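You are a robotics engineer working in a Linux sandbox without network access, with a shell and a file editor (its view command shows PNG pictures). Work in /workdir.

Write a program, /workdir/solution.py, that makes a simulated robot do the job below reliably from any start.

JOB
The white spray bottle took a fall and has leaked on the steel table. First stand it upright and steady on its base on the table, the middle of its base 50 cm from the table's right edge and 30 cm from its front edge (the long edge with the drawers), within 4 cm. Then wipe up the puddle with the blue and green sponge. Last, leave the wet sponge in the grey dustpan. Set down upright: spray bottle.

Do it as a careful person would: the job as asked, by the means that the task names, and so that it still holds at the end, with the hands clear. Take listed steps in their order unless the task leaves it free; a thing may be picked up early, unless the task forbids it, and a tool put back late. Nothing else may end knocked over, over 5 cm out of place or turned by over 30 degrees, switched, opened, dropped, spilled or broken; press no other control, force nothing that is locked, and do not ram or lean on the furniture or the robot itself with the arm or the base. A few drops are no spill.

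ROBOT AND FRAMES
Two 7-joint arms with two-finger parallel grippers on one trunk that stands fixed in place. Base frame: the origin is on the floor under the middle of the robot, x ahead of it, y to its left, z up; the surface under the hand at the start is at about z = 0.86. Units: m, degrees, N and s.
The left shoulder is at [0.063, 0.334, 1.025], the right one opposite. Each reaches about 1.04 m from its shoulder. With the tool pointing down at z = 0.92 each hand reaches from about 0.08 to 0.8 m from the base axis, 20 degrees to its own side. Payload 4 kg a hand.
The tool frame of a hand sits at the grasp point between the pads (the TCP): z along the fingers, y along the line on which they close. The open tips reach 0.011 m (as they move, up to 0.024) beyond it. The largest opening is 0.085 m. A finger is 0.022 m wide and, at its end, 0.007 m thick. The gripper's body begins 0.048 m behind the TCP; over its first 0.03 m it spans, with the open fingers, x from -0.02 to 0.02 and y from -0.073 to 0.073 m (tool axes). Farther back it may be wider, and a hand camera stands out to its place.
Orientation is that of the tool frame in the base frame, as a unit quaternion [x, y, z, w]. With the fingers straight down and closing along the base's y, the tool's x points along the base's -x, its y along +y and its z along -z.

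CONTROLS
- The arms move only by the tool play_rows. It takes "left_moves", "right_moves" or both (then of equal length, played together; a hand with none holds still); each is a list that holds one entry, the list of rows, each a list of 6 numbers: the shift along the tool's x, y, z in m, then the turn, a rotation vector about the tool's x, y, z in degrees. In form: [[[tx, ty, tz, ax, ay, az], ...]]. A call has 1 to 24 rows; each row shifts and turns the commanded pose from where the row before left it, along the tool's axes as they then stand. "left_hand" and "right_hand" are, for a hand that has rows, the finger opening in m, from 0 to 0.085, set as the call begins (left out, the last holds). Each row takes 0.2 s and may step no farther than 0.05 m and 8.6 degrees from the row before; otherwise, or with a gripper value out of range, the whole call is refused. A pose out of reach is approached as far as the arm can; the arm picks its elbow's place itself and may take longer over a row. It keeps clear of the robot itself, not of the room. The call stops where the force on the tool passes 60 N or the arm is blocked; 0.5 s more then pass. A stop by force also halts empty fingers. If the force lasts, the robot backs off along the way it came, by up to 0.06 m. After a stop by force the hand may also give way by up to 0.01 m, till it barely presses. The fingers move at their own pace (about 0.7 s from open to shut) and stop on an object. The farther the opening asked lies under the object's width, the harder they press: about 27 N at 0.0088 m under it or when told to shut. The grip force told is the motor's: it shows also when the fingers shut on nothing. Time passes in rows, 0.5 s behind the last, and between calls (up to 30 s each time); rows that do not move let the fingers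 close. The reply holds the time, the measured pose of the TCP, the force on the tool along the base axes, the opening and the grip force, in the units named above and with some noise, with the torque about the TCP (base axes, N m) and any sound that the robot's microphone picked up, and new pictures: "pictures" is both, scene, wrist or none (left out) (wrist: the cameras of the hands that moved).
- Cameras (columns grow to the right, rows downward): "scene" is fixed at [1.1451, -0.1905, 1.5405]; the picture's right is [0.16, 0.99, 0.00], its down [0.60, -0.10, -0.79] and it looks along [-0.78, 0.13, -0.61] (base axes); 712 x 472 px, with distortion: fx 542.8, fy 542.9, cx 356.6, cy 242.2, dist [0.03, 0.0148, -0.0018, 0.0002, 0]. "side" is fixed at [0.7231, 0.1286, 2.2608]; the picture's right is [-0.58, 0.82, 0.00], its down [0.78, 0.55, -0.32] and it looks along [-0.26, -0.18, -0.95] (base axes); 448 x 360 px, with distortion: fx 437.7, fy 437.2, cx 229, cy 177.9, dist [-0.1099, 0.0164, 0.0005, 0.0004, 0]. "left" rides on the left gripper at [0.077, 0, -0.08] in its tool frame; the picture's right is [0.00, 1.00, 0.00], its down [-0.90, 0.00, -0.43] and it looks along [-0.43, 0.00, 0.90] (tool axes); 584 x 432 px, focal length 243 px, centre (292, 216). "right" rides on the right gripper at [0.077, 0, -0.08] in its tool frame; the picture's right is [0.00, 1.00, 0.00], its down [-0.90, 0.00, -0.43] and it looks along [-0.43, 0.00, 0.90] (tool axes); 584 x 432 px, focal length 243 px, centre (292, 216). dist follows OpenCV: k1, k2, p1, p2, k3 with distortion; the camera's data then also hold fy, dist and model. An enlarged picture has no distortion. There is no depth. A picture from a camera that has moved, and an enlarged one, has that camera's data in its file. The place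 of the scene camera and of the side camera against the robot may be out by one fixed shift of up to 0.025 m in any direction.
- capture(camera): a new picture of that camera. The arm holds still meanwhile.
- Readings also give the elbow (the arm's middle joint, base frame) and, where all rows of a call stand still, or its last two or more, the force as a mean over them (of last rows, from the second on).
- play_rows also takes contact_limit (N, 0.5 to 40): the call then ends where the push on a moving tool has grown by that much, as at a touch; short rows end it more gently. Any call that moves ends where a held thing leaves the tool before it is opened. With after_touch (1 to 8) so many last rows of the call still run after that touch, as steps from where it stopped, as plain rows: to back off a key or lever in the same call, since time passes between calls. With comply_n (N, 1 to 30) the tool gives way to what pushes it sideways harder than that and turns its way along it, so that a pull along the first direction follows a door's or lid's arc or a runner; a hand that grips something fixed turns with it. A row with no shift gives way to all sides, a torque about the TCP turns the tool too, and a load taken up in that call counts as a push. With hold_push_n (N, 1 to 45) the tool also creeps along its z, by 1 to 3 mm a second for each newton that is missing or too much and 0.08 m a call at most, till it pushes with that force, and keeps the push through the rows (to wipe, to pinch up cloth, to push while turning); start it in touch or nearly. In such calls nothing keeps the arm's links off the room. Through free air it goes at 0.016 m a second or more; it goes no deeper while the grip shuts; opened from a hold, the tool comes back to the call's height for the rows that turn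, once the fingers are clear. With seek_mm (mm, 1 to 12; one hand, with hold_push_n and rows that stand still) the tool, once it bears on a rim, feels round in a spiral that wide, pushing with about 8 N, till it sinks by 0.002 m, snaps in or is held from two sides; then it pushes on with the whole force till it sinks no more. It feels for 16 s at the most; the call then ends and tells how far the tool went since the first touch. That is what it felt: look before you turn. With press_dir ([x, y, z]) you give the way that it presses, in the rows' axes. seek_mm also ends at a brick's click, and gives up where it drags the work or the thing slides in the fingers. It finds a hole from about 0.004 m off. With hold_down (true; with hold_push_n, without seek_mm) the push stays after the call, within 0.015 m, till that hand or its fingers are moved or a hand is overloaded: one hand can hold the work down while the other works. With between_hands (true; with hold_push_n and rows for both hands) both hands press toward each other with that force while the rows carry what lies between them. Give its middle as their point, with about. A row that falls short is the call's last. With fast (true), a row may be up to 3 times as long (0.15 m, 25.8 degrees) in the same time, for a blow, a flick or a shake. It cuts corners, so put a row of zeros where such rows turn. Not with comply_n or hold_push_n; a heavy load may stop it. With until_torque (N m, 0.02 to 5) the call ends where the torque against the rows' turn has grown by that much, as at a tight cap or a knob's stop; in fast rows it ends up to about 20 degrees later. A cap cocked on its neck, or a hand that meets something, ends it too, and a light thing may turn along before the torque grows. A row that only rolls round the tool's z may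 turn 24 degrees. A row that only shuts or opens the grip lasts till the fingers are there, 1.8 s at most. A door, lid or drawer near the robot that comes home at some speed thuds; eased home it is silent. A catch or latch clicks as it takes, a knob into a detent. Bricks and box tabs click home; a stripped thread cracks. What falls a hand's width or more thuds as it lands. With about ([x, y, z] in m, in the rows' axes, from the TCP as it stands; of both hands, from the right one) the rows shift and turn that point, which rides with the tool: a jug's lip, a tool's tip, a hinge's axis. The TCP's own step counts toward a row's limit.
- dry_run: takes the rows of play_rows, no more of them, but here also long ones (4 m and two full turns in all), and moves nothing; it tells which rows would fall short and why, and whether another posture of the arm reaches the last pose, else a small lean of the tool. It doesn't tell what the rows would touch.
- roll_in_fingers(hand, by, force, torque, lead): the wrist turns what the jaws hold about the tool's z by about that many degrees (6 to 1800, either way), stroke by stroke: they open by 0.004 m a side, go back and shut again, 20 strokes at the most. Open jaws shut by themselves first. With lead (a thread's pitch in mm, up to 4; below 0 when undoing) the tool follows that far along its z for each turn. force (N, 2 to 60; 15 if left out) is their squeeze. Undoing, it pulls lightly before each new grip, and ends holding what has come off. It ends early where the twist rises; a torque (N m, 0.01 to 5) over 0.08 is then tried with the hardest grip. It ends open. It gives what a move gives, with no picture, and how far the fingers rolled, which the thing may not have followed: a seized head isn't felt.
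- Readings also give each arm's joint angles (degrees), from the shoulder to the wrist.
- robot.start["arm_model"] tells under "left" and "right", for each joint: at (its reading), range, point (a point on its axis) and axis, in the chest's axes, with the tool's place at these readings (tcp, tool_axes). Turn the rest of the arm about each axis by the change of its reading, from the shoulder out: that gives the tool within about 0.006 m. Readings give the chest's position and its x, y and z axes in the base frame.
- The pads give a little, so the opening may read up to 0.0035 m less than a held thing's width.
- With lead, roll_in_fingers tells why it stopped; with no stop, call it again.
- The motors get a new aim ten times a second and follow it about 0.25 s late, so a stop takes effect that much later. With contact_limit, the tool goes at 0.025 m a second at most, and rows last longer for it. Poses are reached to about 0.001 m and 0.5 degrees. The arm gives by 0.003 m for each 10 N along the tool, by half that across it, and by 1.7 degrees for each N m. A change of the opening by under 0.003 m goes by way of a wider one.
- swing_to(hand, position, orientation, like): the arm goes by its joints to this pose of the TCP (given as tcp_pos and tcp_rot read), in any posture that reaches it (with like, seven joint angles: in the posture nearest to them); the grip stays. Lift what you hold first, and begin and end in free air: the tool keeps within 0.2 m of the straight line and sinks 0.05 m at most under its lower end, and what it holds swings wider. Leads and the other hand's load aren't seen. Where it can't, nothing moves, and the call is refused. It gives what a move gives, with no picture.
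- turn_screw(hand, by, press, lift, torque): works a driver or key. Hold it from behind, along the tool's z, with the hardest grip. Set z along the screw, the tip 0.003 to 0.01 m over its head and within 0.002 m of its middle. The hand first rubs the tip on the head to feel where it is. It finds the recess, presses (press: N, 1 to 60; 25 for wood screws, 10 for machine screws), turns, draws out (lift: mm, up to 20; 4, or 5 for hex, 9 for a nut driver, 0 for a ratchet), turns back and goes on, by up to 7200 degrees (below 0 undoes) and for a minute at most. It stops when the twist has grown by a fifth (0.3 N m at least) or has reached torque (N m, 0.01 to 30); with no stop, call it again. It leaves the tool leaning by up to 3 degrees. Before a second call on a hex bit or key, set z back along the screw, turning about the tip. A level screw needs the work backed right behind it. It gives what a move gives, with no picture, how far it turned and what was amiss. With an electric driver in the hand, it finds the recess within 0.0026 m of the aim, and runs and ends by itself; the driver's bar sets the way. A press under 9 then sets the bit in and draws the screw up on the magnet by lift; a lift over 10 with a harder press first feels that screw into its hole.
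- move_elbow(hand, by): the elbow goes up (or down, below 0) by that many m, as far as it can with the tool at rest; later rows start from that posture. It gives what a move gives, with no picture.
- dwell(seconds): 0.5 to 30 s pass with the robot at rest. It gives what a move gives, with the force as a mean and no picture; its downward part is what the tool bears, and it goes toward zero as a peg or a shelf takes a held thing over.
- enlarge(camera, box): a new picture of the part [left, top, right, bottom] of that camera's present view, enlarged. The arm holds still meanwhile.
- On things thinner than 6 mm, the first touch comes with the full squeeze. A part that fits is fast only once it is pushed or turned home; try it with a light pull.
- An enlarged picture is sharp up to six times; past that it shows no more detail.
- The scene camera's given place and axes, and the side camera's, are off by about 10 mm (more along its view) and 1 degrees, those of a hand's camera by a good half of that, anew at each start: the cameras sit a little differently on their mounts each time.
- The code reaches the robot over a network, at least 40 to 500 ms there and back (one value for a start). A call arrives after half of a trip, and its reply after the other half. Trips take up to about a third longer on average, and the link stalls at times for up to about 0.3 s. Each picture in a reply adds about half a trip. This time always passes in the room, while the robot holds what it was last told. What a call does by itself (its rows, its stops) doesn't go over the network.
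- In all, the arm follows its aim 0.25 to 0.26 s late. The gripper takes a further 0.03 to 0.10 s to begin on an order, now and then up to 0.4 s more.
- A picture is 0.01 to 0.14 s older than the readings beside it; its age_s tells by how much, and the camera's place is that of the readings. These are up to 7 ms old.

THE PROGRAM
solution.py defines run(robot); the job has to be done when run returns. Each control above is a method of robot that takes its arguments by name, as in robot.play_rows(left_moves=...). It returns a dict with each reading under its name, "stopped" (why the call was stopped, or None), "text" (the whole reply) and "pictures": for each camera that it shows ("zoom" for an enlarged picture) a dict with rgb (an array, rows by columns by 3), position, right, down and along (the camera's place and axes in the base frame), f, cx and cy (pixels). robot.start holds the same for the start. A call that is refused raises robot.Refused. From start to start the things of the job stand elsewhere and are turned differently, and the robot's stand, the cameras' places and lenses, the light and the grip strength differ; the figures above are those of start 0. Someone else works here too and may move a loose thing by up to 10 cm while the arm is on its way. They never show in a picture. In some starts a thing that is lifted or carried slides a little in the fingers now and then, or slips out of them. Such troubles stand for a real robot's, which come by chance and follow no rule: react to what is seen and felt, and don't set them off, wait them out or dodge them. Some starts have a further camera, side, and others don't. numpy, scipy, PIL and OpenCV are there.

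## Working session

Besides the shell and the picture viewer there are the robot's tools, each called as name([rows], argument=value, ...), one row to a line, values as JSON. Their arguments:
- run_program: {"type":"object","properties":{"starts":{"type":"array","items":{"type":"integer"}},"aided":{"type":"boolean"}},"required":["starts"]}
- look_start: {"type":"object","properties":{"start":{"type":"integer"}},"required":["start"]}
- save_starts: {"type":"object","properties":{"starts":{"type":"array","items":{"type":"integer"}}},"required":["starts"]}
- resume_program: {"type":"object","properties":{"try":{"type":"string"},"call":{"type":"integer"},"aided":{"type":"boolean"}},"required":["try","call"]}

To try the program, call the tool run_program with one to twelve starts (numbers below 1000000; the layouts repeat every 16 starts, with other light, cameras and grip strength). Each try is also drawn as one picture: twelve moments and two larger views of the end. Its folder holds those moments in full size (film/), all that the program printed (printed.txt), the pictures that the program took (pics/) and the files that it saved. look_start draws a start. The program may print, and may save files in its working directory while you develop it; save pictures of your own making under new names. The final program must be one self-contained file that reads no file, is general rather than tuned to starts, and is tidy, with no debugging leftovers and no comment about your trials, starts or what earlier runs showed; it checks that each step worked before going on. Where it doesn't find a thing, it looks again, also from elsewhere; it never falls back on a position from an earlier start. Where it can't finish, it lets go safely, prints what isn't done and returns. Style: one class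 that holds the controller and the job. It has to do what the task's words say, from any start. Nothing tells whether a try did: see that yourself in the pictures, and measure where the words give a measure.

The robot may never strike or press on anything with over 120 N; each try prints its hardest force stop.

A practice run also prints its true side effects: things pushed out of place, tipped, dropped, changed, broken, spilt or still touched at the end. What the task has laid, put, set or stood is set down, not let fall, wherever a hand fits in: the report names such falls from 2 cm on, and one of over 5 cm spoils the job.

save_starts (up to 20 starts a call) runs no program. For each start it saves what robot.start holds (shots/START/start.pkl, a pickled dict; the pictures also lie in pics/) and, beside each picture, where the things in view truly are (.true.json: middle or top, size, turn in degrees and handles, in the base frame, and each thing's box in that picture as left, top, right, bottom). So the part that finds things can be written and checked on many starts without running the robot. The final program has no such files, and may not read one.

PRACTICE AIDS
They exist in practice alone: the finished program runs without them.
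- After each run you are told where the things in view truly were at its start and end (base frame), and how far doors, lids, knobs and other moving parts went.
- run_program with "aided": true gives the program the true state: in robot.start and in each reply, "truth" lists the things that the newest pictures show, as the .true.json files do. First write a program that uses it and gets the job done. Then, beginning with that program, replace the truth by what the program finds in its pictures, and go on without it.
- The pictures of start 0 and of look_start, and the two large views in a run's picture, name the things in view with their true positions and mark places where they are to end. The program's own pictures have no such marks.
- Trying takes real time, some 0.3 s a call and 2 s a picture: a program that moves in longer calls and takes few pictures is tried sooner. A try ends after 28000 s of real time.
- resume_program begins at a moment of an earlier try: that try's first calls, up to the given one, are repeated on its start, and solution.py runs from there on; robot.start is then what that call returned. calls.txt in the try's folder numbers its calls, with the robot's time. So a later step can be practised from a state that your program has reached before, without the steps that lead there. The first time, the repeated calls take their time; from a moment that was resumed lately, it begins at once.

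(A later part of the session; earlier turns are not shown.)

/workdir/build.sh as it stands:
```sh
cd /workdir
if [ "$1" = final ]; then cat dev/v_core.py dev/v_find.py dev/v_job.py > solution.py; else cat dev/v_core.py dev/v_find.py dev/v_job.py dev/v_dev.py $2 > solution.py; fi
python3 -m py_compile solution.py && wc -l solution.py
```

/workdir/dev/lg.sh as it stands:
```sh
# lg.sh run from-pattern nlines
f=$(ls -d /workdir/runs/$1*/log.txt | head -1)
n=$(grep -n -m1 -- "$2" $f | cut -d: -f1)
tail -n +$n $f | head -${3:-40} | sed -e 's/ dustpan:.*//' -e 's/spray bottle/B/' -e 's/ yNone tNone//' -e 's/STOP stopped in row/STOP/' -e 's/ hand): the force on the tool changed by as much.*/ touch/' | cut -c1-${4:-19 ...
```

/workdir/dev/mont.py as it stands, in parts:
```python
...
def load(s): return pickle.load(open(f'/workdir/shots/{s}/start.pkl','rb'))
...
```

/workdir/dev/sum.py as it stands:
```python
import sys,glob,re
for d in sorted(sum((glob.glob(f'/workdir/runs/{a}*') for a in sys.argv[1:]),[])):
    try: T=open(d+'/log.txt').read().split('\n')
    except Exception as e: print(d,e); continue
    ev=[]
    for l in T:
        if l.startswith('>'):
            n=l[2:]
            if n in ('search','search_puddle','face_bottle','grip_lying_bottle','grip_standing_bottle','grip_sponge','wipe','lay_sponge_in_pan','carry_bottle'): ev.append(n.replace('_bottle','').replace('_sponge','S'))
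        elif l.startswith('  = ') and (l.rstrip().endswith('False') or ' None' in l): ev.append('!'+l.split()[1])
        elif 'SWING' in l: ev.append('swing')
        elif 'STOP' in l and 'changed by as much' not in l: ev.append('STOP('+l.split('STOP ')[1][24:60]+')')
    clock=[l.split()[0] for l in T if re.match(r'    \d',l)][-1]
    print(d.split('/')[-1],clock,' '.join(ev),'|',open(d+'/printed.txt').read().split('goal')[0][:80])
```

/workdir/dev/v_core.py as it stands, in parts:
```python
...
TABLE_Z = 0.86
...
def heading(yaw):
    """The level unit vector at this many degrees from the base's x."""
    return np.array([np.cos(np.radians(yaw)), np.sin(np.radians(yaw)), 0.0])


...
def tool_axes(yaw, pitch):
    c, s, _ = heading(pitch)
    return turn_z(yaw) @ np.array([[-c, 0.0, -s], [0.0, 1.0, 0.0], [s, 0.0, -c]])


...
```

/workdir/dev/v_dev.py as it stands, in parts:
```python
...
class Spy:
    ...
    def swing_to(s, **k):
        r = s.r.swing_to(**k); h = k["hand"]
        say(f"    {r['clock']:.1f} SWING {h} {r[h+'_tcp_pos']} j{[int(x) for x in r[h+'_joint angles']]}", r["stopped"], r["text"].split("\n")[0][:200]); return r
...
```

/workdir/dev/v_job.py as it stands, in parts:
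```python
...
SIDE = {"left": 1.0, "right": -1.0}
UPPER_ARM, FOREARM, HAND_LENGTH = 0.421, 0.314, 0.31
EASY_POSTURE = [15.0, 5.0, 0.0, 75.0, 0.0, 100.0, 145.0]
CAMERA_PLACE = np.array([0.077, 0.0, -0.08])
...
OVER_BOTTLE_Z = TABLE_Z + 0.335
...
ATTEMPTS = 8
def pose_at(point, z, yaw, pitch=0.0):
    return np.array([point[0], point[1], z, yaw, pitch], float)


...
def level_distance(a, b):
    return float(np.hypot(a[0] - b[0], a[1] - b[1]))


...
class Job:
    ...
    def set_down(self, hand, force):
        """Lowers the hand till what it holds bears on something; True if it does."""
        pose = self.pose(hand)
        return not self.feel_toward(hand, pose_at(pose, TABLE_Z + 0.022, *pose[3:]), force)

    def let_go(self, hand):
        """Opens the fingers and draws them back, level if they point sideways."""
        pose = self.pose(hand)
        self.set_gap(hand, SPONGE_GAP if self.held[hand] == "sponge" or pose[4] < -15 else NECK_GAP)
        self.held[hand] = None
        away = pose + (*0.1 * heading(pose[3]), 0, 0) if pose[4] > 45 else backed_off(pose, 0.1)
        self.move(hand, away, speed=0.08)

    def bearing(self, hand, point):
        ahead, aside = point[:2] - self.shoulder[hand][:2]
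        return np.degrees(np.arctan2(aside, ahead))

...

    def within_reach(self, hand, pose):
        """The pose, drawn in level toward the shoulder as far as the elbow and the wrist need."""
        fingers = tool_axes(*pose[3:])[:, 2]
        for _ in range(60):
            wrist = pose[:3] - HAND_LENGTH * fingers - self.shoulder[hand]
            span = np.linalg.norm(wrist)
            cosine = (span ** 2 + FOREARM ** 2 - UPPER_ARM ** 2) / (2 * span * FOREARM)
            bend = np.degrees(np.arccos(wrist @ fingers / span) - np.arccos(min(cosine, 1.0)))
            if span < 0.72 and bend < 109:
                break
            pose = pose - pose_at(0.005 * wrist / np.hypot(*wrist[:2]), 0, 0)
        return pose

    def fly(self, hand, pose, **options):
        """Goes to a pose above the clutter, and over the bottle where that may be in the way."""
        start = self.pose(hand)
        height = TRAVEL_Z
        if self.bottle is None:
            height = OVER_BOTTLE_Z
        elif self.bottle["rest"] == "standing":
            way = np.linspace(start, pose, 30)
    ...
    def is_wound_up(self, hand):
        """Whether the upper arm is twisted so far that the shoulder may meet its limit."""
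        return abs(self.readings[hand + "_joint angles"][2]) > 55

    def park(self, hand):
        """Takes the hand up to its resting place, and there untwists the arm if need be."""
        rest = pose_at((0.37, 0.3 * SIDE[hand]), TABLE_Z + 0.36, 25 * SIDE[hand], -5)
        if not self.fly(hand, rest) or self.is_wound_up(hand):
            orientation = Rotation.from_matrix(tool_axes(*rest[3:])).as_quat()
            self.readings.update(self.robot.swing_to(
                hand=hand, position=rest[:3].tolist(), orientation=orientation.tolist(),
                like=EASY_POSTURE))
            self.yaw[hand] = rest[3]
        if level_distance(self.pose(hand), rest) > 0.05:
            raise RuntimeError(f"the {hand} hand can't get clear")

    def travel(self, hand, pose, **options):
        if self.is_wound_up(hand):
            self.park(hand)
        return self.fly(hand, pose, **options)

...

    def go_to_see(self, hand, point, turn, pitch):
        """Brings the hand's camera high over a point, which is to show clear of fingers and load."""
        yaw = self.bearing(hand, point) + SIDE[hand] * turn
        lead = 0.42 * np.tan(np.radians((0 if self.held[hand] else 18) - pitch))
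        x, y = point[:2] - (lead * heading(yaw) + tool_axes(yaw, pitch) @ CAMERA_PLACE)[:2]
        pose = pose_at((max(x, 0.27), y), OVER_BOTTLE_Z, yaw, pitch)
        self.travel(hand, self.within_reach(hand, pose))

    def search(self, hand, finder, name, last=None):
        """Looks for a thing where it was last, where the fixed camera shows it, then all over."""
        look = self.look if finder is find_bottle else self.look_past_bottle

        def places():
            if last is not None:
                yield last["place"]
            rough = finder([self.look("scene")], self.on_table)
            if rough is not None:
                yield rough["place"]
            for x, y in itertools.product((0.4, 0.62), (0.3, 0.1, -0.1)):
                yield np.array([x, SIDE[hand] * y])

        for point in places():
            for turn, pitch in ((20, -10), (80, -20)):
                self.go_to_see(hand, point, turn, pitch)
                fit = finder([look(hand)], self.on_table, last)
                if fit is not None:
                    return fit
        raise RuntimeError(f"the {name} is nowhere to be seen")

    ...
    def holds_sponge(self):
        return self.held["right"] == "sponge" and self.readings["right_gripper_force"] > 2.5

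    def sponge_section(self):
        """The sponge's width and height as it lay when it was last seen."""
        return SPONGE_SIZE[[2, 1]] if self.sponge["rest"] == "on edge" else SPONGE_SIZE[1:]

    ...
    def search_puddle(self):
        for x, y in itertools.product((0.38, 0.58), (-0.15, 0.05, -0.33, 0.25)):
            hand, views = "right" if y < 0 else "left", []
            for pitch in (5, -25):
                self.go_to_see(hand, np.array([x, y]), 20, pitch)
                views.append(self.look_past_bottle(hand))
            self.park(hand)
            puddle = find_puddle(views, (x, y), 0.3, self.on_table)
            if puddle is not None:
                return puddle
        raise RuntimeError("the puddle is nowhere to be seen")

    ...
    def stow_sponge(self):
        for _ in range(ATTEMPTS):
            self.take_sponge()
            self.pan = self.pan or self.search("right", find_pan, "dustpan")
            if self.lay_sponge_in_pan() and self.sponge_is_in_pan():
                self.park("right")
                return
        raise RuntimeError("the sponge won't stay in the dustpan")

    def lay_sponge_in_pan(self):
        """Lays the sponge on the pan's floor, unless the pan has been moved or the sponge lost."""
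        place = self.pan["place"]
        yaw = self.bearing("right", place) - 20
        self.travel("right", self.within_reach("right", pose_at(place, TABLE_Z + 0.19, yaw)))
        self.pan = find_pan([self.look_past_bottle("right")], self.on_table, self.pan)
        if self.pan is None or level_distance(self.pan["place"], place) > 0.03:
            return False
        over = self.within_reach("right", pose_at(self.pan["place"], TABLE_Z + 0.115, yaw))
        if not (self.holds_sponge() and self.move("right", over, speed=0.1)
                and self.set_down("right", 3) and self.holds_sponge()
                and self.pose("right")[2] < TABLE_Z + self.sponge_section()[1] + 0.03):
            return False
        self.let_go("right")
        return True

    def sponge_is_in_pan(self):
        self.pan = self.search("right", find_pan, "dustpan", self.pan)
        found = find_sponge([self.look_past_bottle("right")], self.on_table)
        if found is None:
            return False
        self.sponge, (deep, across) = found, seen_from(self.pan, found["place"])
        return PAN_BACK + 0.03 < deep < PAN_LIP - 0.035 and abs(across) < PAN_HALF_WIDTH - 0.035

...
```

```bash
cd /workdir; python3 dev/sum.py 014 | cut -c1-700; grep -h SWING runs/014*/log.txt | cut -c1-200; tail -22 runs/014_start25/log.txt | cut -c1-170; tail -4 runs/014_start25/calls.txt | cut -c1-300;  sh dev/lg.sh 014_start30 "> stow_sponge" 40 170
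```

```text
014_start21 217.3 swing !find_pan grip_lying face grip_standing carry face gripS wipe search layS_in_pan search face | 
014_start23 197.2 swing grip_lying face grip_standing carry face gripS wipe layS_in_pan search face | 
014_start25 74.7 grip_lying face grip_standing !SHORT !SHORT swing | Stopped: it found no way there; nothing moved. Not done: stand the spray bottle 
014_start29 344.4 swing !find_pan grip_lying STOP(hand): the held thing left the tool;) !SHORT face !face_bottle grip_lying face grip_standing carry face gripS wipe search !find_pan !find_pan !find_pan layS_in_pan !find_pan !lay_sponge_in_pan search !find_pan !find_pan layS_in_pan !find_pan !lay_sponge_in_pan search !find_pan !find_pan layS_in_pan !find_pan !lay_sponge_in_pan search !find_pan !find_pan swing layS_in_pan !find_pan !lay_sponge_in_pan search !find_pan !find_pan !find_pan layS_in_pan !find_pan !lay_sponge_in_pan search !find_pan !find_pan layS_in_pan !find_pan !lay_sponge_in_pan search !find_pan !find_pan layS_in_pan !find_pan !lay_sponge_in_pan search !find_pan !find_pan !find_
014_start30 208.7 !find_pan grip_lying face grip_standing carry face gripS wipe search layS_in_pan !find_pan !lay_sponge_in_pan search layS_in_pan !find_pan !lay_sponge_in_pan search layS_in_pan !find_pan !lay_sponge_in_pan search layS_in_pan !find_pan !lay_sponge_in_pan search layS_in_pan !find_pan !lay_sponge_in_pan search layS_in_pan !find_pan !lay_sponge_in_pan search layS_in_pan !find_pan !lay_sponge_in_pan search layS_in_pan !find_pan !lay_sponge_in_pan | Stopped: the sponge won't stay in the dustpan. Not done: leave the sponge in the
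014_start33 218.3 swing grip_lying face grip_standing carry face gripS wipe layS_in_pan search face | 
    15.6 SWING right [0.3698, -0.2996, 1.2198] j[21, -2, 12, 77, 3, 101, 147] None clock: 15.6
    13.2 SWING right [0.3706, -0.3, 1.2197] j[18, -2, 10, 76, 3, 101, 146] None clock: 13.2
    73.6 SWING left [0.3692, 0.2999, 1.22] j[18, -2, 9, 77, 3, 101, 147] None clock: 73.6
    13.2 SWING right [0.3701, -0.3002, 1.2202] j[22, -2, 13, 77, 3, 101, 147] None clock: 13.2
    247.3 SWING right [0.3699, -0.3001, 1.2201] j[2, -1, -5, 76, 2, 101, 148] None clock: 247.3
    14.3 SWING right [0.3701, -0.3, 1.2192] j[17, -2, 9, 77, 3, 100, 147] None clock: 14.3
  = set_down True 
> let_go
    52.1 l n3 [0.468 0.352 1.051] y105 p68 F[0.3, 0.1, 0.5] T[0.0, -0.02, 0.0] g0.046/0.0 j[99, -44, 120, 103, -30, 69, 116]  
    55.1 l n11 [0.442 0.449 1.05 ] y105 p68 F[-0.2, -0.3, -0.1] T[0.01, 0.01, -0.01] g0.046/0.1 j[94, -49, 124, 92, -24, 82, 115]  
> face_bottle
    56.8 l n5 [0.423 0.521 1.08 ] y105 p68 F[0.1, 0.0, -0.3] T[0.0, 0.03, 0.06] g0.085/0.1 j[92, -51, 125, 79, -21, 96, 112]  
    shot 12 left spray bottle:[0.469, 0.339, 0.995] y18.0 t0 sponge:[0.39, -0.189, 0.876] yNone tNone dustpan:[0.669, -0.18, 0.865] y-90.0 tNone
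  = find_bottle <standing [0.472 0.336] 108.1 sc 1412.24 {1: -0.0, 2: 0.7, 4: 0.21, 6: -0.0}> 0.09s
  = face_bottle True 
> grip_standing_bottle
> park
    62.7 l n22 [0.184 0.331 1.203] y71 p15 F[0.4, 0.6, 0.3] T[-0.03, -0.01, 0.03] g0.085/0.1 j[135, 19, 175, 94, -10, 117, 145]  
    63.7 l n22 [0.184 0.331 1.203] y71 p15 F[-1.1, -0.8, 0.9] T[-0.03, 0.03, -0.02] g0.085/0.0 j[135, 19, 175, 94, -10, 117, 145]  
  = SHORT left [ 0.37  0.3   1.22 25.   -5.  ] [ 0.184  0.331  1.203 70.918 14.773] False
> withdraw
> park
    65.0 l n24 [0.182 0.329 1.202] y71 p15 F[0.2, 0.2, 0.0] T[-0.01, -0.01, -0.01] g0.085/0.1 j[135, 20, 174, 94, -10, 117, 145]  
  = SHORT left [ 0.37  0.3   1.22 25.   -5.  ] [ 0.182  0.329  1.202 70.85  14.536] False
    73.6 SWING left [0.3692, 0.2999, 1.22] j[18, -2, 9, 77, 3, 101, 147] None clock: 73.6
> withdraw
> park
    74.7 r n2 [ 0.37  -0.299  1.22 ] y-25 p-5 F[0.2, 0.3, 0.6] T[-0.02, 0.0, 0.0] g0.085/0.0 j[17, -2, 8, 76, 3, 101, 147]  
36 63.7 s play_rows
37 65.0 s play_rows
38 73.6 s swing_to
39 74.7 s play_rows
> stow_sponge
> take_sponge
> search
    shot 22 scene B:[0.607, 0.052, 0.995] y15.0 t0 sponge:[0.486, -0.212, 0.988]
  = find_pan < [ 0.695 -0.36 ] 271.0 sc 1.68 [ 1.     0.5    0.156  0.09   0.157 -0.12  -0.101]> 0.35s
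    150.9 r n13 [ 0.653 -0.366  1.194] y-23 p-10 F[-0.2, 0.8, -0.7] T[-0.02, 0.01, 0.0] g0.039/6.8 j[0, 39, 10, 21, -4, 110, 162]  
    shot 23 right B:[0.607, 0.052, 0.995] y15.0 t0 sponge:[0.66, -0.368, 1.173]
  = find_pan < [ 0.723 -0.32 ] 272.0 sc 1.65 [ 0.917  0.337  0.363  0.139  0.259 -0.07  -0.292]> 0.27s
  = search < [ 0.723 -0.32 ] 272.0 sc 1.65 [ 0.917  0.337  0.363  0.139  0.259 -0.07  -0.292]> 
> lay_sponge_in_pan
    153.5 r n8 [ 0.7   -0.323  1.052] y-19 p-1 F[-0.5, -0.2, -0.4] T[0.01, 0.02, 0.01] g0.039/7.0 j[2, 52, 7, 23, -6, 104, 162]  
    shot 24 right B:[0.607, 0.052, 0.995] y15.0 t0 sponge:[0.703, -0.324, 1.03]
  = find_pan None 0.31s
  = lay_sponge_in_pan False 
> take_sponge
> search
    shot 25 scene B:[0.607, 0.052, 0.995] y15.0 t0 sponge:[0.703, -0.324, 1.03]
  = find_pan < [ 0.709 -0.36 ] 272.0 sc 1.60 [ 0.999  0.476  0.203  0.087  0.153 -0.165 -0.156]> 0.32s
    156.5 r n7 [ 0.654 -0.362  1.196] y-22 p-9 F[0.5, 0.2, -0.3] T[-0.02, 0.03, -0.01] g0.039/7.1 j[0, 40, 8, 19, -2, 111, 162]  
    shot 26 right B:[0.607, 0.052, 0.995] y15.0 t0 sponge:[0.66, -0.364, 1.174]
  = find_pan < [ 0.723 -0.32 ] 272.0 sc 1.64 [ 0.917  0.346  0.371  0.138  0.256 -0.069 -0.315]> 0.24s
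  = search < [ 0.723 -0.32 ] 272.0 sc 1.64 [ 0.917  0.346  0.371  0.138  0.256 -0.069 -0.315]> 
> lay_sponge_in_pan
    159.1 r n8 [ 0.697 -0.321  1.049] y-19 p-0 F[-0.3, 0.5, 0.5] T[0.02, -0.01, 0.03] g0.039/7.0 j[2, 51, 8, 25, -6, 102, 161]  
    shot 27 right B:[0.607, 0.052, 0.995] y15.0 t0 sponge:[0.701, -0.322, 1.027]
  = find_pan None 0.31s
  = lay_sponge_in_pan False 
> take_sponge
> search
    shot 28 scene B:[0.607, 0.052, 0.995] y15.0 t0 sponge:[0.701, -0.322, 1.027]
  = find_pan < [ 0.711 -0.362] 271.0 sc 1.65 [ 0.994  0.5    0.196  0.098  0.161 -0.165 -0.131]> 0.32s
    162.1 r n7 [ 0.653 -0.368  1.194] y-22 p-10 F[0.5, -0.2, -1.1] T[0.02, -0.02, 0.01] g0.039/6.8 j[0, 39, 9, 22, -3, 109, 162]  
    shot 29 right B:[0.607, 0.052, 0.995] y15.0 t0 sponge:[0.659, -0.371, 1.173]
  = find_pan < [ 0.727 -0.324] 269.5 sc 1.75 [ 0.917  0.356  0.358  0.258  0.207 -0.083 -0.261]> 0.30s
  = search < [ 0.727 -0.324] 269.5 sc 1.75 [ 0.917  0.356  0.358  0.258  0.207 -0.083 -0.261]> 
> lay_sponge_in_pan
    164.7 r n7 [ 0.696 -0.323  1.051] y-19 p-0 F[-0.7, 1.0, 0.2] T[0.01, 0.0, 0.01] g0.039/7.1 j[2, 51, 9, 25, -7, 103, 162]  
    shot 30 right B:[0.607, 0.052, 0.995] y15.0 t0 sponge:[0.7, -0.324, 1.029]
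  = find_pan None 0.28s
  = lay_sponge_in_pan False 
```

```bash
cd /workdir && sh dev/lg.sh 014_start29 "> stow_sponge" 30 150 | sed 's/B:.*//'; python3 dev/rs.py 014_start29 3 27,28,29,30,31,32 0.9
```

```text
> stow_sponge
> take_sponge
> search
    shot 27 scene 
  = find_pan < [ 0.722 -0.349] 270.0 sc 2.21 [ 1.     0.5    0.35   0.264  0.278 -0.129 -0.057]> 0.35s
    194.4 r n11 [ 0.652 -0.355  1.194] y-22 p-10 F[-0.2, -0.3, -0.2] T[0.01, 0.0, -0.04] g0.037/8.1 j[-2, 39, -8, 23, 10, 108, 158]  
    shot 28 right 
  = find_pan None 0.24s
    198.5 r n14 [ 0.592 -0.323  1.195] y-82 p-20 F[0.3, -0.2, -0.9] T[0.01, 0.02, 0.01] g0.037/7.9 j[13, 34, 5, 35, 18, 110, 95]  
    shot 29 right 
  = find_pan None 0.19s
    202.8 r n16 [ 0.415 -0.304  1.194] y-15 p-10 F[1.2, -0.6, 0.2] T[-0.05, 0.04, 0.01] g0.037/7.8 j[2, 0, -4, 80, 4, 90, 157]  
    shot 30 right 
  = find_pan None 0.18s
    206.7 r n14 [ 0.385 -0.248  1.196] y-75 p-20 F[0.3, 0.3, -0.2] T[0.01, 0.0, -0.01] g0.037/8.0 j[16, 5, -17, 76, 21, 103, 75]  
    shot 31 right 
  = find_pan < [ 0.733 -0.363] 268.5 sc 1.97 [ 1.     0.5    0.299  0.235  0.145 -0.127 -0.086]> 0.27s
  = search < [ 0.733 -0.363] 268.5 sc 1.97 [ 1.     0.5    0.299  0.235  0.145 -0.127 -0.086]> 
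> lay_sponge_in_pan
    210.9 r n15 [ 0.699 -0.363  1.05 ] y-23 p0 F[0.3, 0.1, 0.0] T[-0.04, 0.04, 0.02] g0.037/8.0 j[-6, 53, -16, 21, 13, 105, 156]  
    shot 32 right 
  = find_pan None 0.28s
  = lay_sponge_in_pan False 
> take_sponge
> search
    shot 33 scene 
  = find_pan None 0.31s
    215.5 r n14 [ 0.414 -0.303  1.196] y-15 p-10 F[0.5, -0.1, 0.3] T[-0.02, 0.02, 0.01] g0.037/8.2 j[-13, 0, -20, 80, 3, 90, 158]  
    shot 34 right 
  = find_pan None 0.18s
```

View /workdir/viz/rs.png

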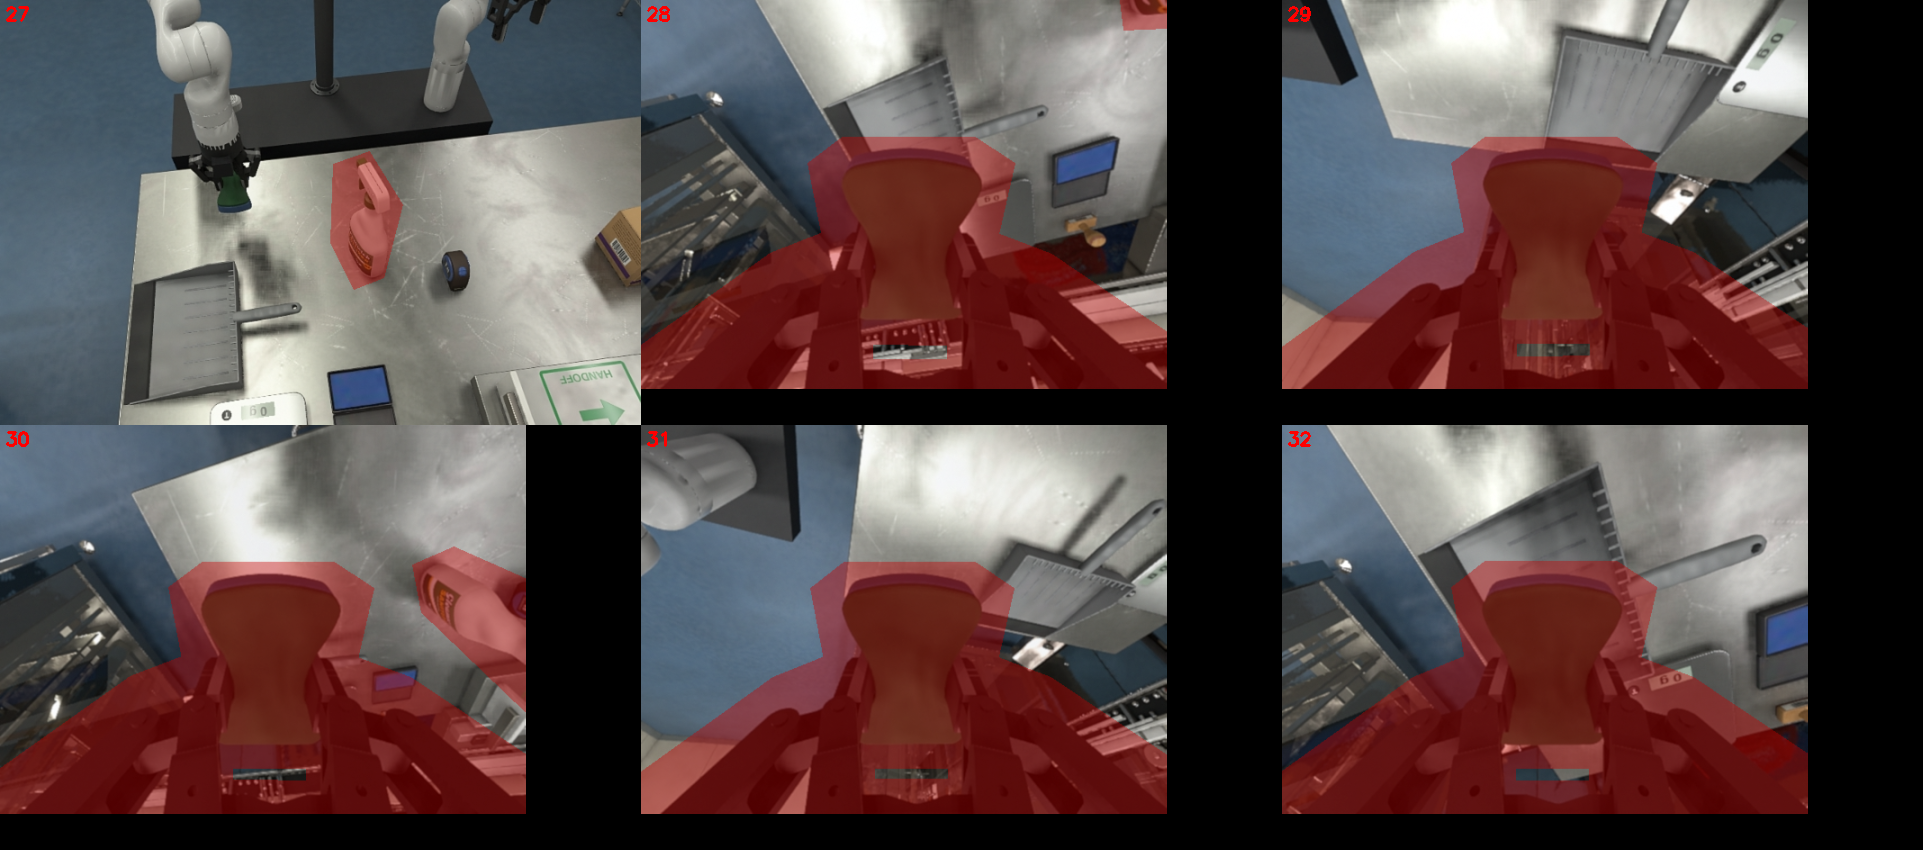

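```bash
cd /workdir && python3 - <<'EOF'
p='dev/v_job.py'; s=open(p).read()
def rep(a,b):
    global s
    assert s.count(a)==1,(a,s.count(a))
    s=s.replace(a,b)
def between(a,b): return s[s.index(a):s.index(b)]
rep(between('    def within_reach','    def fly'),'''    def within_reach(self, hand, pose):
        """The pose, changed as far as the elbow and the wrist need, at the same height.

        Fingers that lean toward the shoulder are straightened; then the hand is drawn in.
        """
        for _ in range(120):
            fingers = tool_axes(*pose[3:])[:, 2]
            wrist = pose[:3] - HAND_LENGTH * fingers - self.shoulder[hand]
            span, outward = np.linalg.norm(wrist), heading(self.bearing(hand, pose))
            cosine = (span ** 2 + FOREARM ** 2 - UPPER_ARM ** 2) / (2 * span * FOREARM)
            bend = np.degrees(np.arccos(wrist @ fingers / span) - np.arccos(min(cosine, 1.0)))
            if span < 0.72 and bend < 109:
                break
            if fingers @ outward < 0 and abs(pose[4]) > 1:
                pose = pose - (0, 0, 0, 0, np.sign(pose[4]))
            elif wrist @ outward > 0.3:
                pose = pose - (*0.005 * outward, 0, 0)
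        return pose

''')
rep(between('    def park','    def travel'),'''    def park(self, hand):
        """Takes the hand up to its resting place, and there untwists the arm if need be."""
        rest = pose_at((0.37, 0.3 * SIDE[hand]), TABLE_Z + 0.36, 25 * SIDE[hand], -5)
        orientation = Rotation.from_matrix(tool_axes(*rest[3:])).as_quat().tolist()
        for _ in range(ATTEMPTS):
            if self.fly(hand, rest) and not self.is_wound_up(hand):
                return
            with contextlib.suppress(self.robot.Refused):
                self.readings.update(self.robot.swing_to(
                    hand=hand, position=rest[:3].tolist(), orientation=orientation,
                    like=EASY_POSTURE))
                self.yaw[hand] = rest[3]
        raise RuntimeError(f"the {hand} hand can't get to its resting place")

''')
rep(between('    def go_to_see','    def search(self'),'''    def go_to_see(self, hand, point, turn):
        """Brings the hand's camera high up, so that a point shows clear of fingers and load."""
        yaw = self.bearing(hand, point) + SIDE[hand] * turn
        pitch = np.interp(level_distance(point, self.shoulder[hand]), (0.25, 0.6), (5, -25))
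        lead = 0.38 * np.tan(np.radians((0 if self.held[hand] else 10) - pitch))
        place = point - lead * heading(yaw) - tool_axes(yaw, pitch) @ CAMERA_PLACE
        self.travel(hand, self.within_reach(hand, pose_at(place, OVER_BOTTLE_Z, yaw, pitch)))

''')
rep('''                yield np.array([x, SIDE[hand] * y])
''','''                yield np.array([x, SIDE[hand] * y, TABLE_Z])
''')
rep('''            for turn, pitch in ((20, -10), (80, -20)):
                self.go_to_see(hand, point, turn, pitch)
''','''            for turn in (20, 70):
                self.go_to_see(hand, point, turn)
''')
rep('''            for pitch in (5, -25):
                self.go_to_see(hand, np.array([x, y]), 20, pitch)
''','''            for turn in (20, 110):
                self.go_to_see(hand, np.array([x, y, TABLE_Z]), turn)
''')
rep('''            self.pan = self.pan or self.search("right", find_pan, "dustpan")
''','''            self.pan = self.search("right", find_pan, "dustpan", self.pan)
''')
rep(between('    def lay_sponge_in_pan','    def sponge_is_in_pan'),'''    def lay_sponge_in_pan(self):
        """Lays the sponge down in the pan; False if it is lost or meets the pan's wall."""
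        place = self.pan["place"]
        over = pose_at(place, TABLE_Z + 0.115, self.bearing("right", place) - 20)
        if not (self.holds_sponge() and self.travel("right", self.within_reach("right", over))
                and self.holds_sponge() and self.set_down("right", 3) and self.holds_sponge()
                and self.pose("right")[2] < TABLE_Z + self.sponge_section()[1] + 0.02):
            return False
        self.let_go("right")
        return True

''')
open(p,'w').write(s)
EOF
sh build.sh; grep -h -A2 "> lay_sponge" runs/013*/log.txt | grep -c . ; for f in runs/013*/log.txt; do sed -n '/> lay_sponge/,$p' $f | grep -m1 -A1 "> set_down" | tail -1 | cut -c1-60; done
```

```text
1251 solution.py
43
    190.6 r n20 [ 0.622 -0.232  0.899] y-10 p0 F[-0.6, 0.8, 
    173.8 r n20 [ 0.624 -0.332  0.897] y-14 p0 F[-0.9, 0.6, 
    299.0 r n20 [ 0.577 -0.23   0.897] y-17 p0 F[0.2, 0.1, 1
    162.1 r n20 [ 0.679 -0.263  0.898] y-10 p0 F[0.4, -1.0, 
    186.9 r n20 [ 0.685 -0.353  0.897] y-9 p0 F[-0.2, -0.8, 
    171.4 r n20 [ 0.651 -0.282  0.899] y-9 p-0 F[0.0, 0.0, 1
    169.8 r n20 [ 0.641 -0.342  0.897] y-15 p0 F[-0.3, 1.2, 
    203.0 r n20 [ 0.668 -0.179  0.897] y-11 p-0 F[0.3, 0.3, 
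    206.2 r n20 [ 0.672 -0.249  0.899] y-4 p0 F[-0.4, 0.0, 1
    181.1 r n20 [ 0.709 -0.282  0.898] y-10 p-0 F[-0.5, 0.4,
    180.1 r n20 [ 0.629 -0.321  0.898] y-24 p-0 F[-0.1, 0.3,
```

run_program(starts=[25,29,30,31,32,41], aided=true)

```text
start 25: the program ran to its end; ended at 212 s after 98 calls; force stops 0; side effects: none; picture: runs/015_start25/film.png
truly, at the start (base frame, m): spray bottle middle [0.39, 0.347, 0.887], turned -93.0 degrees; buffer table top [0.7, 0.31, 0.86], turned -90.0 degrees; sponge middle [0.39, -0.189, 0.876]; dustpan top [0.669, -0.18, 0.865], turned -90.0 degrees; spray bottle trigger middle [0.302, 0.388, 0.885], turned to -0.0 degrees (shut 0.0, open 20.0)
truly, at the end (base frame, m): spray bottle middle [0.611, 0.102, 0.995], turned 15.0 degrees; buffer table top [0.7, 0.31, 0.86], turned -90.0 degrees; sponge middle [0.682, -0.177, 0.88]; dustpan top [0.669, -0.18, 0.865], turned -90.0 degrees; spray bottle trigger middle [0.575, 0.093, 1.085], turned to -0.0 degrees (shut 0.0, open 20.0); tape measure middle [0.62, 0.35, 0.893], turned 1.0 degrees
truly, parts that move: spray bottle trigger turns from 0 (shut) to 20 (open) degrees: -0 at the start, -0 to -0 on the way, -0 at the end; supply drawer slides from 0 (shut) to 360 (open) mm: 0 at the start, 0 to 0 on the way, 0 at the end; tool drawer slides from 0 (shut) to 360 (open) mm: 0 at the start, 0 to 0 on the way, 0 at the end; kitchen scale tare button slides from 0 (shut) to 2 (open) mm: -0 at the start, -0 to -0 on the way, -0 at the end
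goal [0.613 0.104 0.86 ] bottle <standing [0.613 0.099] 107.5 sc 1553.19 {1: -0.01

start 29: the program ran to its end; ended at 199 s after 99 calls; force stops 0; side effects: none; picture: runs/015_start29/film.png
truly, at the start (base frame, m): spray bottle middle [0.47, 0.143, 0.888], turned -75.0 degrees; buffer table top [0.7, 0.21, 0.86], turned -90.0 degrees; sponge middle [0.457, -0.257, 0.876]; dustpan top [0.73, -0.359, 0.865], turned -90.0 degrees; spray bottle trigger middle [0.373, 0.156, 0.888], turned to -0.0 degrees (shut 0.0, open 20.0); tape measure middle [0.681, 0.171, 0.893], turned 1.0 degrees
truly, at the end (base frame, m): spray bottle middle [0.611, -0.002, 0.995], turned 15.0 degrees; buffer table top [0.7, 0.21, 0.86], turned -90.0 degrees; sponge middle [0.731, -0.36, 0.88]; dustpan top [0.73, -0.359, 0.865], turned -90.0 degrees; spray bottle trigger middle [0.576, -0.012, 1.085], turned to -0.0 degrees (shut 0.0, open 20.0)
truly, parts that move: spray bottle trigger turns from 0 (shut) to 20 (open) degrees: -0 at the start, -0 to -0 on the way, -0 at the end; supply drawer slides from 0 (shut) to 360 (open) mm: 0 at the start, 0 to 0 on the way, 0 at the end; kitchen scale tare button slides from 0 (shut) to 2 (open) mm: -0 at the start, -0 to -0 on the way, -0 at the end
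goal [ 0.612 -0.001  0.86 ] bottle <standing [ 0.611 -0.003] 105.0 sc 1420.90 {1: -0.

start 30: the program ran to its end; ended at 178 s after 93 calls; force stops 0; side effects: none; picture: runs/015_start30/film.png
truly, at the start (base frame, m): spray bottle middle [0.47, 0.178, 0.888], turned -75.0 degrees; buffer table top [0.7, 0.26, 0.86], turned -90.0 degrees; sponge middle [0.49, -0.361, 0.876]; dustpan top [0.73, -0.324, 0.865], turned -90.0 degrees; spray bottle trigger middle [0.373, 0.191, 0.888], turned to -0.0 degrees (shut 0.0, open 20.0); tape measure middle [0.681, 0.206, 0.893], turned 1.0 degrees
truly, at the end (base frame, m): spray bottle middle [0.608, 0.053, 0.995], turned 16.0 degrees; buffer table top [0.7, 0.26, 0.86], turned -90.0 degrees; sponge middle [0.731, -0.324, 0.88]; dustpan top [0.73, -0.324, 0.865], turned -90.0 degrees; spray bottle trigger middle [0.573, 0.043, 1.085], turned to -0.0 degrees (shut 0.0, open 20.0)
truly, parts that move: spray bottle trigger turns from 0 (shut) to 20 (open) degrees: -0 at the start, -0 to -0 on the way, -0 at the end; supply drawer slides from 0 (shut) to 360 (open) mm: 0 at the start, 0 to 0 on the way, 0 at the end; kitchen scale tare button slides from 0 (shut) to 2 (open) mm: -0 at the start, -0 to -0 on the way, -0 at the end
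goal [0.607 0.054 0.86 ] bottle <standing [0.609 0.05 ] 104.1 sc 1885.25 {1: -0.0,

start 31: the program ran to its end; ended at 193 s after 99 calls; force stops 0; side effects: none; picture: runs/015_start31/film.png
truly, at the start (base frame, m): spray bottle middle [0.37, 0.177, 0.888], turned -75.0 degrees; buffer table top [0.6, 0.26, 0.86], turned -90.0 degrees; sponge middle [0.402, -0.198, 0.876]; dustpan top [0.63, -0.325, 0.865], turned -90.0 degrees; spray bottle trigger middle [0.273, 0.19, 0.888], turned to -0.0 degrees (shut 0.0, open 20.0); tape measure middle [0.581, 0.205, 0.893], turned 1.0 degrees; dustpan middle [0.63, -0.287, 0.892], turned -90.0 degrees
truly, at the end (base frame, m): spray bottle middle [0.507, 0.048, 0.995], turned 14.0 degrees; buffer table top [0.6, 0.26, 0.86], turned -90.0 degrees; sponge middle [0.627, -0.329, 0.88]; dustpan top [0.63, -0.325, 0.865], turned -90.0 degrees; spray bottle trigger middle [0.471, 0.039, 1.085], turned to -0.0 degrees (shut 0.0, open 20.0); tape measure middle [0.581, 0.205, 0.893], turned 1.0 degrees; dustpan middle [0.63, -0.287, 0.892], turned -90.0 degrees
truly, parts that move: spray bottle trigger turns from 0 (shut) to 20 (open) degrees: -0 at the start, -0 to -0 on the way, -0 at the end; kitchen scale tare button slides from 0 (shut) to 2 (open) mm: -0 at the start, -0 to -0 on the way, -0 at the end; supply drawer slides from 0 (shut) to 360 (open) mm: 0 at the start, 0 to 0 on the way, 0 at the end
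goal [0.508 0.052 0.86 ] bottle <standing [0.513 0.049] 104.7 sc 1469.37 {1: -0.0,

start 32: the program ran to its end; ended at 182 s after 95 calls; force stops 0; side effects: none; picture: runs/015_start32/film.png
truly, at the start (base frame, m): spray bottle middle [0.37, 0.132, 0.888], turned -75.0 degrees; buffer table top [0.6, 0.21, 0.86], turned -90.0 degrees; sponge middle [0.349, -0.273, 0.876]; dustpan top [0.563, -0.335, 0.865], turned 88.0 degrees; tape measure middle [0.581, 0.16, 0.893], turned 1.0 degrees; dustpan middle [0.562, -0.373, 0.892], turned 88.0 degrees; spray bottle trigger middle [0.273, 0.145, 0.888], turned to -0.0 degrees (shut 0.0, open 20.0)
truly, at the end (base frame, m): spray bottle middle [0.506, 0.001, 0.995], turned 17.0 degrees; buffer table top [0.6, 0.21, 0.86], turned -90.0 degrees; sponge middle [0.56, -0.333, 0.88]; dustpan top [0.563, -0.335, 0.865], turned 88.0 degrees; spray bottle trigger middle [0.471, -0.01, 1.085], turned to -0.0 degrees (shut 0.0, open 20.0); dustpan middle [0.562, -0.373, 0.892], turned 88.0 degrees; tape measure middle [0.581, 0.16, 0.893], turned 1.0 degrees
truly, parts that move: spray bottle trigger turns from 0 (shut) to 20 (open) degrees: -0 at the start, -0 to -0 on the way, -0 at the end; supply drawer slides from 0 (shut) to 360 (open) mm: 0 at the start, 0 to 0 on the way, 0 at the end; kitchen scale tare button slides from 0 (shut) to 2 (open) mm: -0 at the start, -0 to -0 on the way, -0 at the end
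goal [ 0.509 -0.001  0.86 ] bottle <standing [0.509 0.002] 105.6 sc 1266.99 {1: -0.01

start 41: the program ran to its end; ended at 195 s after 99 calls; force stops 0; side effects: none; picture: runs/015_start41/film.png
truly, at the start (base frame, m): spray bottle middle [0.39, 0.347, 0.887], turned -93.0 degrees; buffer table top [0.7, 0.31, 0.86], turned -90.0 degrees; sponge middle [0.39, -0.189, 0.876]; dustpan top [0.669, -0.18, 0.865], turned -90.0 degrees; spray bottle trigger middle [0.302, 0.388, 0.885], turned to -0.0 degrees (shut 0.0, open 20.0); dustpan middle [0.669, -0.142, 0.892], turned -90.0 degrees
truly, at the end (base frame, m): spray bottle middle [0.604, 0.103, 0.995], turned 15.0 degrees; buffer table top [0.7, 0.31, 0.86], turned -90.0 degrees; sponge middle [0.668, -0.179, 0.88]; dustpan top [0.669, -0.18, 0.865], turned -90.0 degrees; spray bottle trigger middle [0.569, 0.094, 1.085], turned to -0.0 degrees (shut 0.0, open 20.0); tape measure middle [0.62, 0.35, 0.893], turned 1.0 degrees
truly, parts that move: spray bottle trigger turns from 0 (shut) to 20 (open) degrees: -0 at the start, -0 to -0 on the way, -0 at the end; supply drawer slides from 0 (shut) to 360 (open) mm: 0 at the start, 0 to 0 on the way, 0 at the end; tool drawer slides from 0 (shut) to 360 (open) mm: 0 at the start, 0 to 0 on the way, 0 at the end; kitchen scale tare button slides from 0 (shut) to 2 (open) mm: -0 at the start, -0 to -0 on the way, -0 at the end
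goal [0.606 0.104 0.86 ] bottle <standing [0.611 0.102] 103.8 sc 1485.42 {1: -0.0,
```

```bash
cd /workdir; python3 dev/sum.py 015 | cut -c1-500; sh dev/lg.sh 015_start25 "> face_bottle" 22 150 | sed 's/F\[.*j\[/j[/'; cp dev/v_job.py dev/v_job_old5.py
```

```text
015_start25 212.2 grip_lying face grip_standing swing carry face gripS wipe search layS_in_pan search face | 
015_start29 198.8 swing !find_pan grip_lying face grip_standing carry face gripS wipe search layS_in_pan search face | 
015_start30 178.4 !find_pan grip_lying face grip_standing carry face gripS wipe search layS_in_pan search face | 
015_start31 193.0 swing !find_pan grip_lying face grip_standing carry face gripS wipe search layS_in_pan search face | 
015_start32 181.8 swing grip_lying face grip_standing carry face gripS wipe search layS_in_pan search face | 
015_start41 195.3 grip_lying face grip_standing swing carry face gripS wipe search layS_in_pan search face | 
> face_bottle
    59.0 l n5 [0.422 0.521 1.08 ] y105 p68 j[92, -51, 125, 79, -22, 96, 112]  
    shot 12 left B:[0.47, 0.338, 0.995] y17.0 t0 sponge:[0.39, -0.189, 0.876]
  = find_bottle <standing [0.472 0.335] 108.8 sc 1425.64 {1: -0.01, 2: 0.71, 4: 0.29, 6: -0.0}> 0.11s
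  = face_bottle True 
> grip_standing_bottle
> park
    63.0 l n14 [0.409 0.468 1.2  ] y86 p14 j[109, -20, 120, 64, 4, 108, 107]  
    66.6 l n14 [0.37 0.3  1.22] y25 p-5 j[108, 10, 120, 78, -8, 102, 164]  
    72.7 SWING left [0.3699, 0.3002, 1.2199] j[17, -2, 9, 76, 3, 101, 147] None clock: 72.7
    73.8 l n2 [0.37 0.3  1.22] y25 p-5 j[17, -2, 9, 77, 3, 101, 146]  
    75.8 l n6 [0.434 0.321 1.195] y19 p-25 j[19, -8, 6, 91, 14, 74, 147]  
> bottle_has_stayed
    shot 13 left B:[0.47, 0.338, 0.995] y17.0 t0 sponge:[0.39, -0.189, 0.876]
  = bottle_has_stayed True 
> close_on_bottle
    78.1 l n5 [0.45  0.333 1.157] y19 p-25 j[17, -6, 8, 97, 13, 67, 149]  
> bottle_has_stayed
    shot 14 left B:[0.47, 0.338, 0.995] y17.0 t0 sponge:[0.39, -0.189, 0.876]
  = bottle_has_stayed True 
    81.7 l n12 [0.472 0.34  1.109] y19 p-25 j[16, -3, 10, 103, 12, 57, 149]  
> bottle_has_stayed
```

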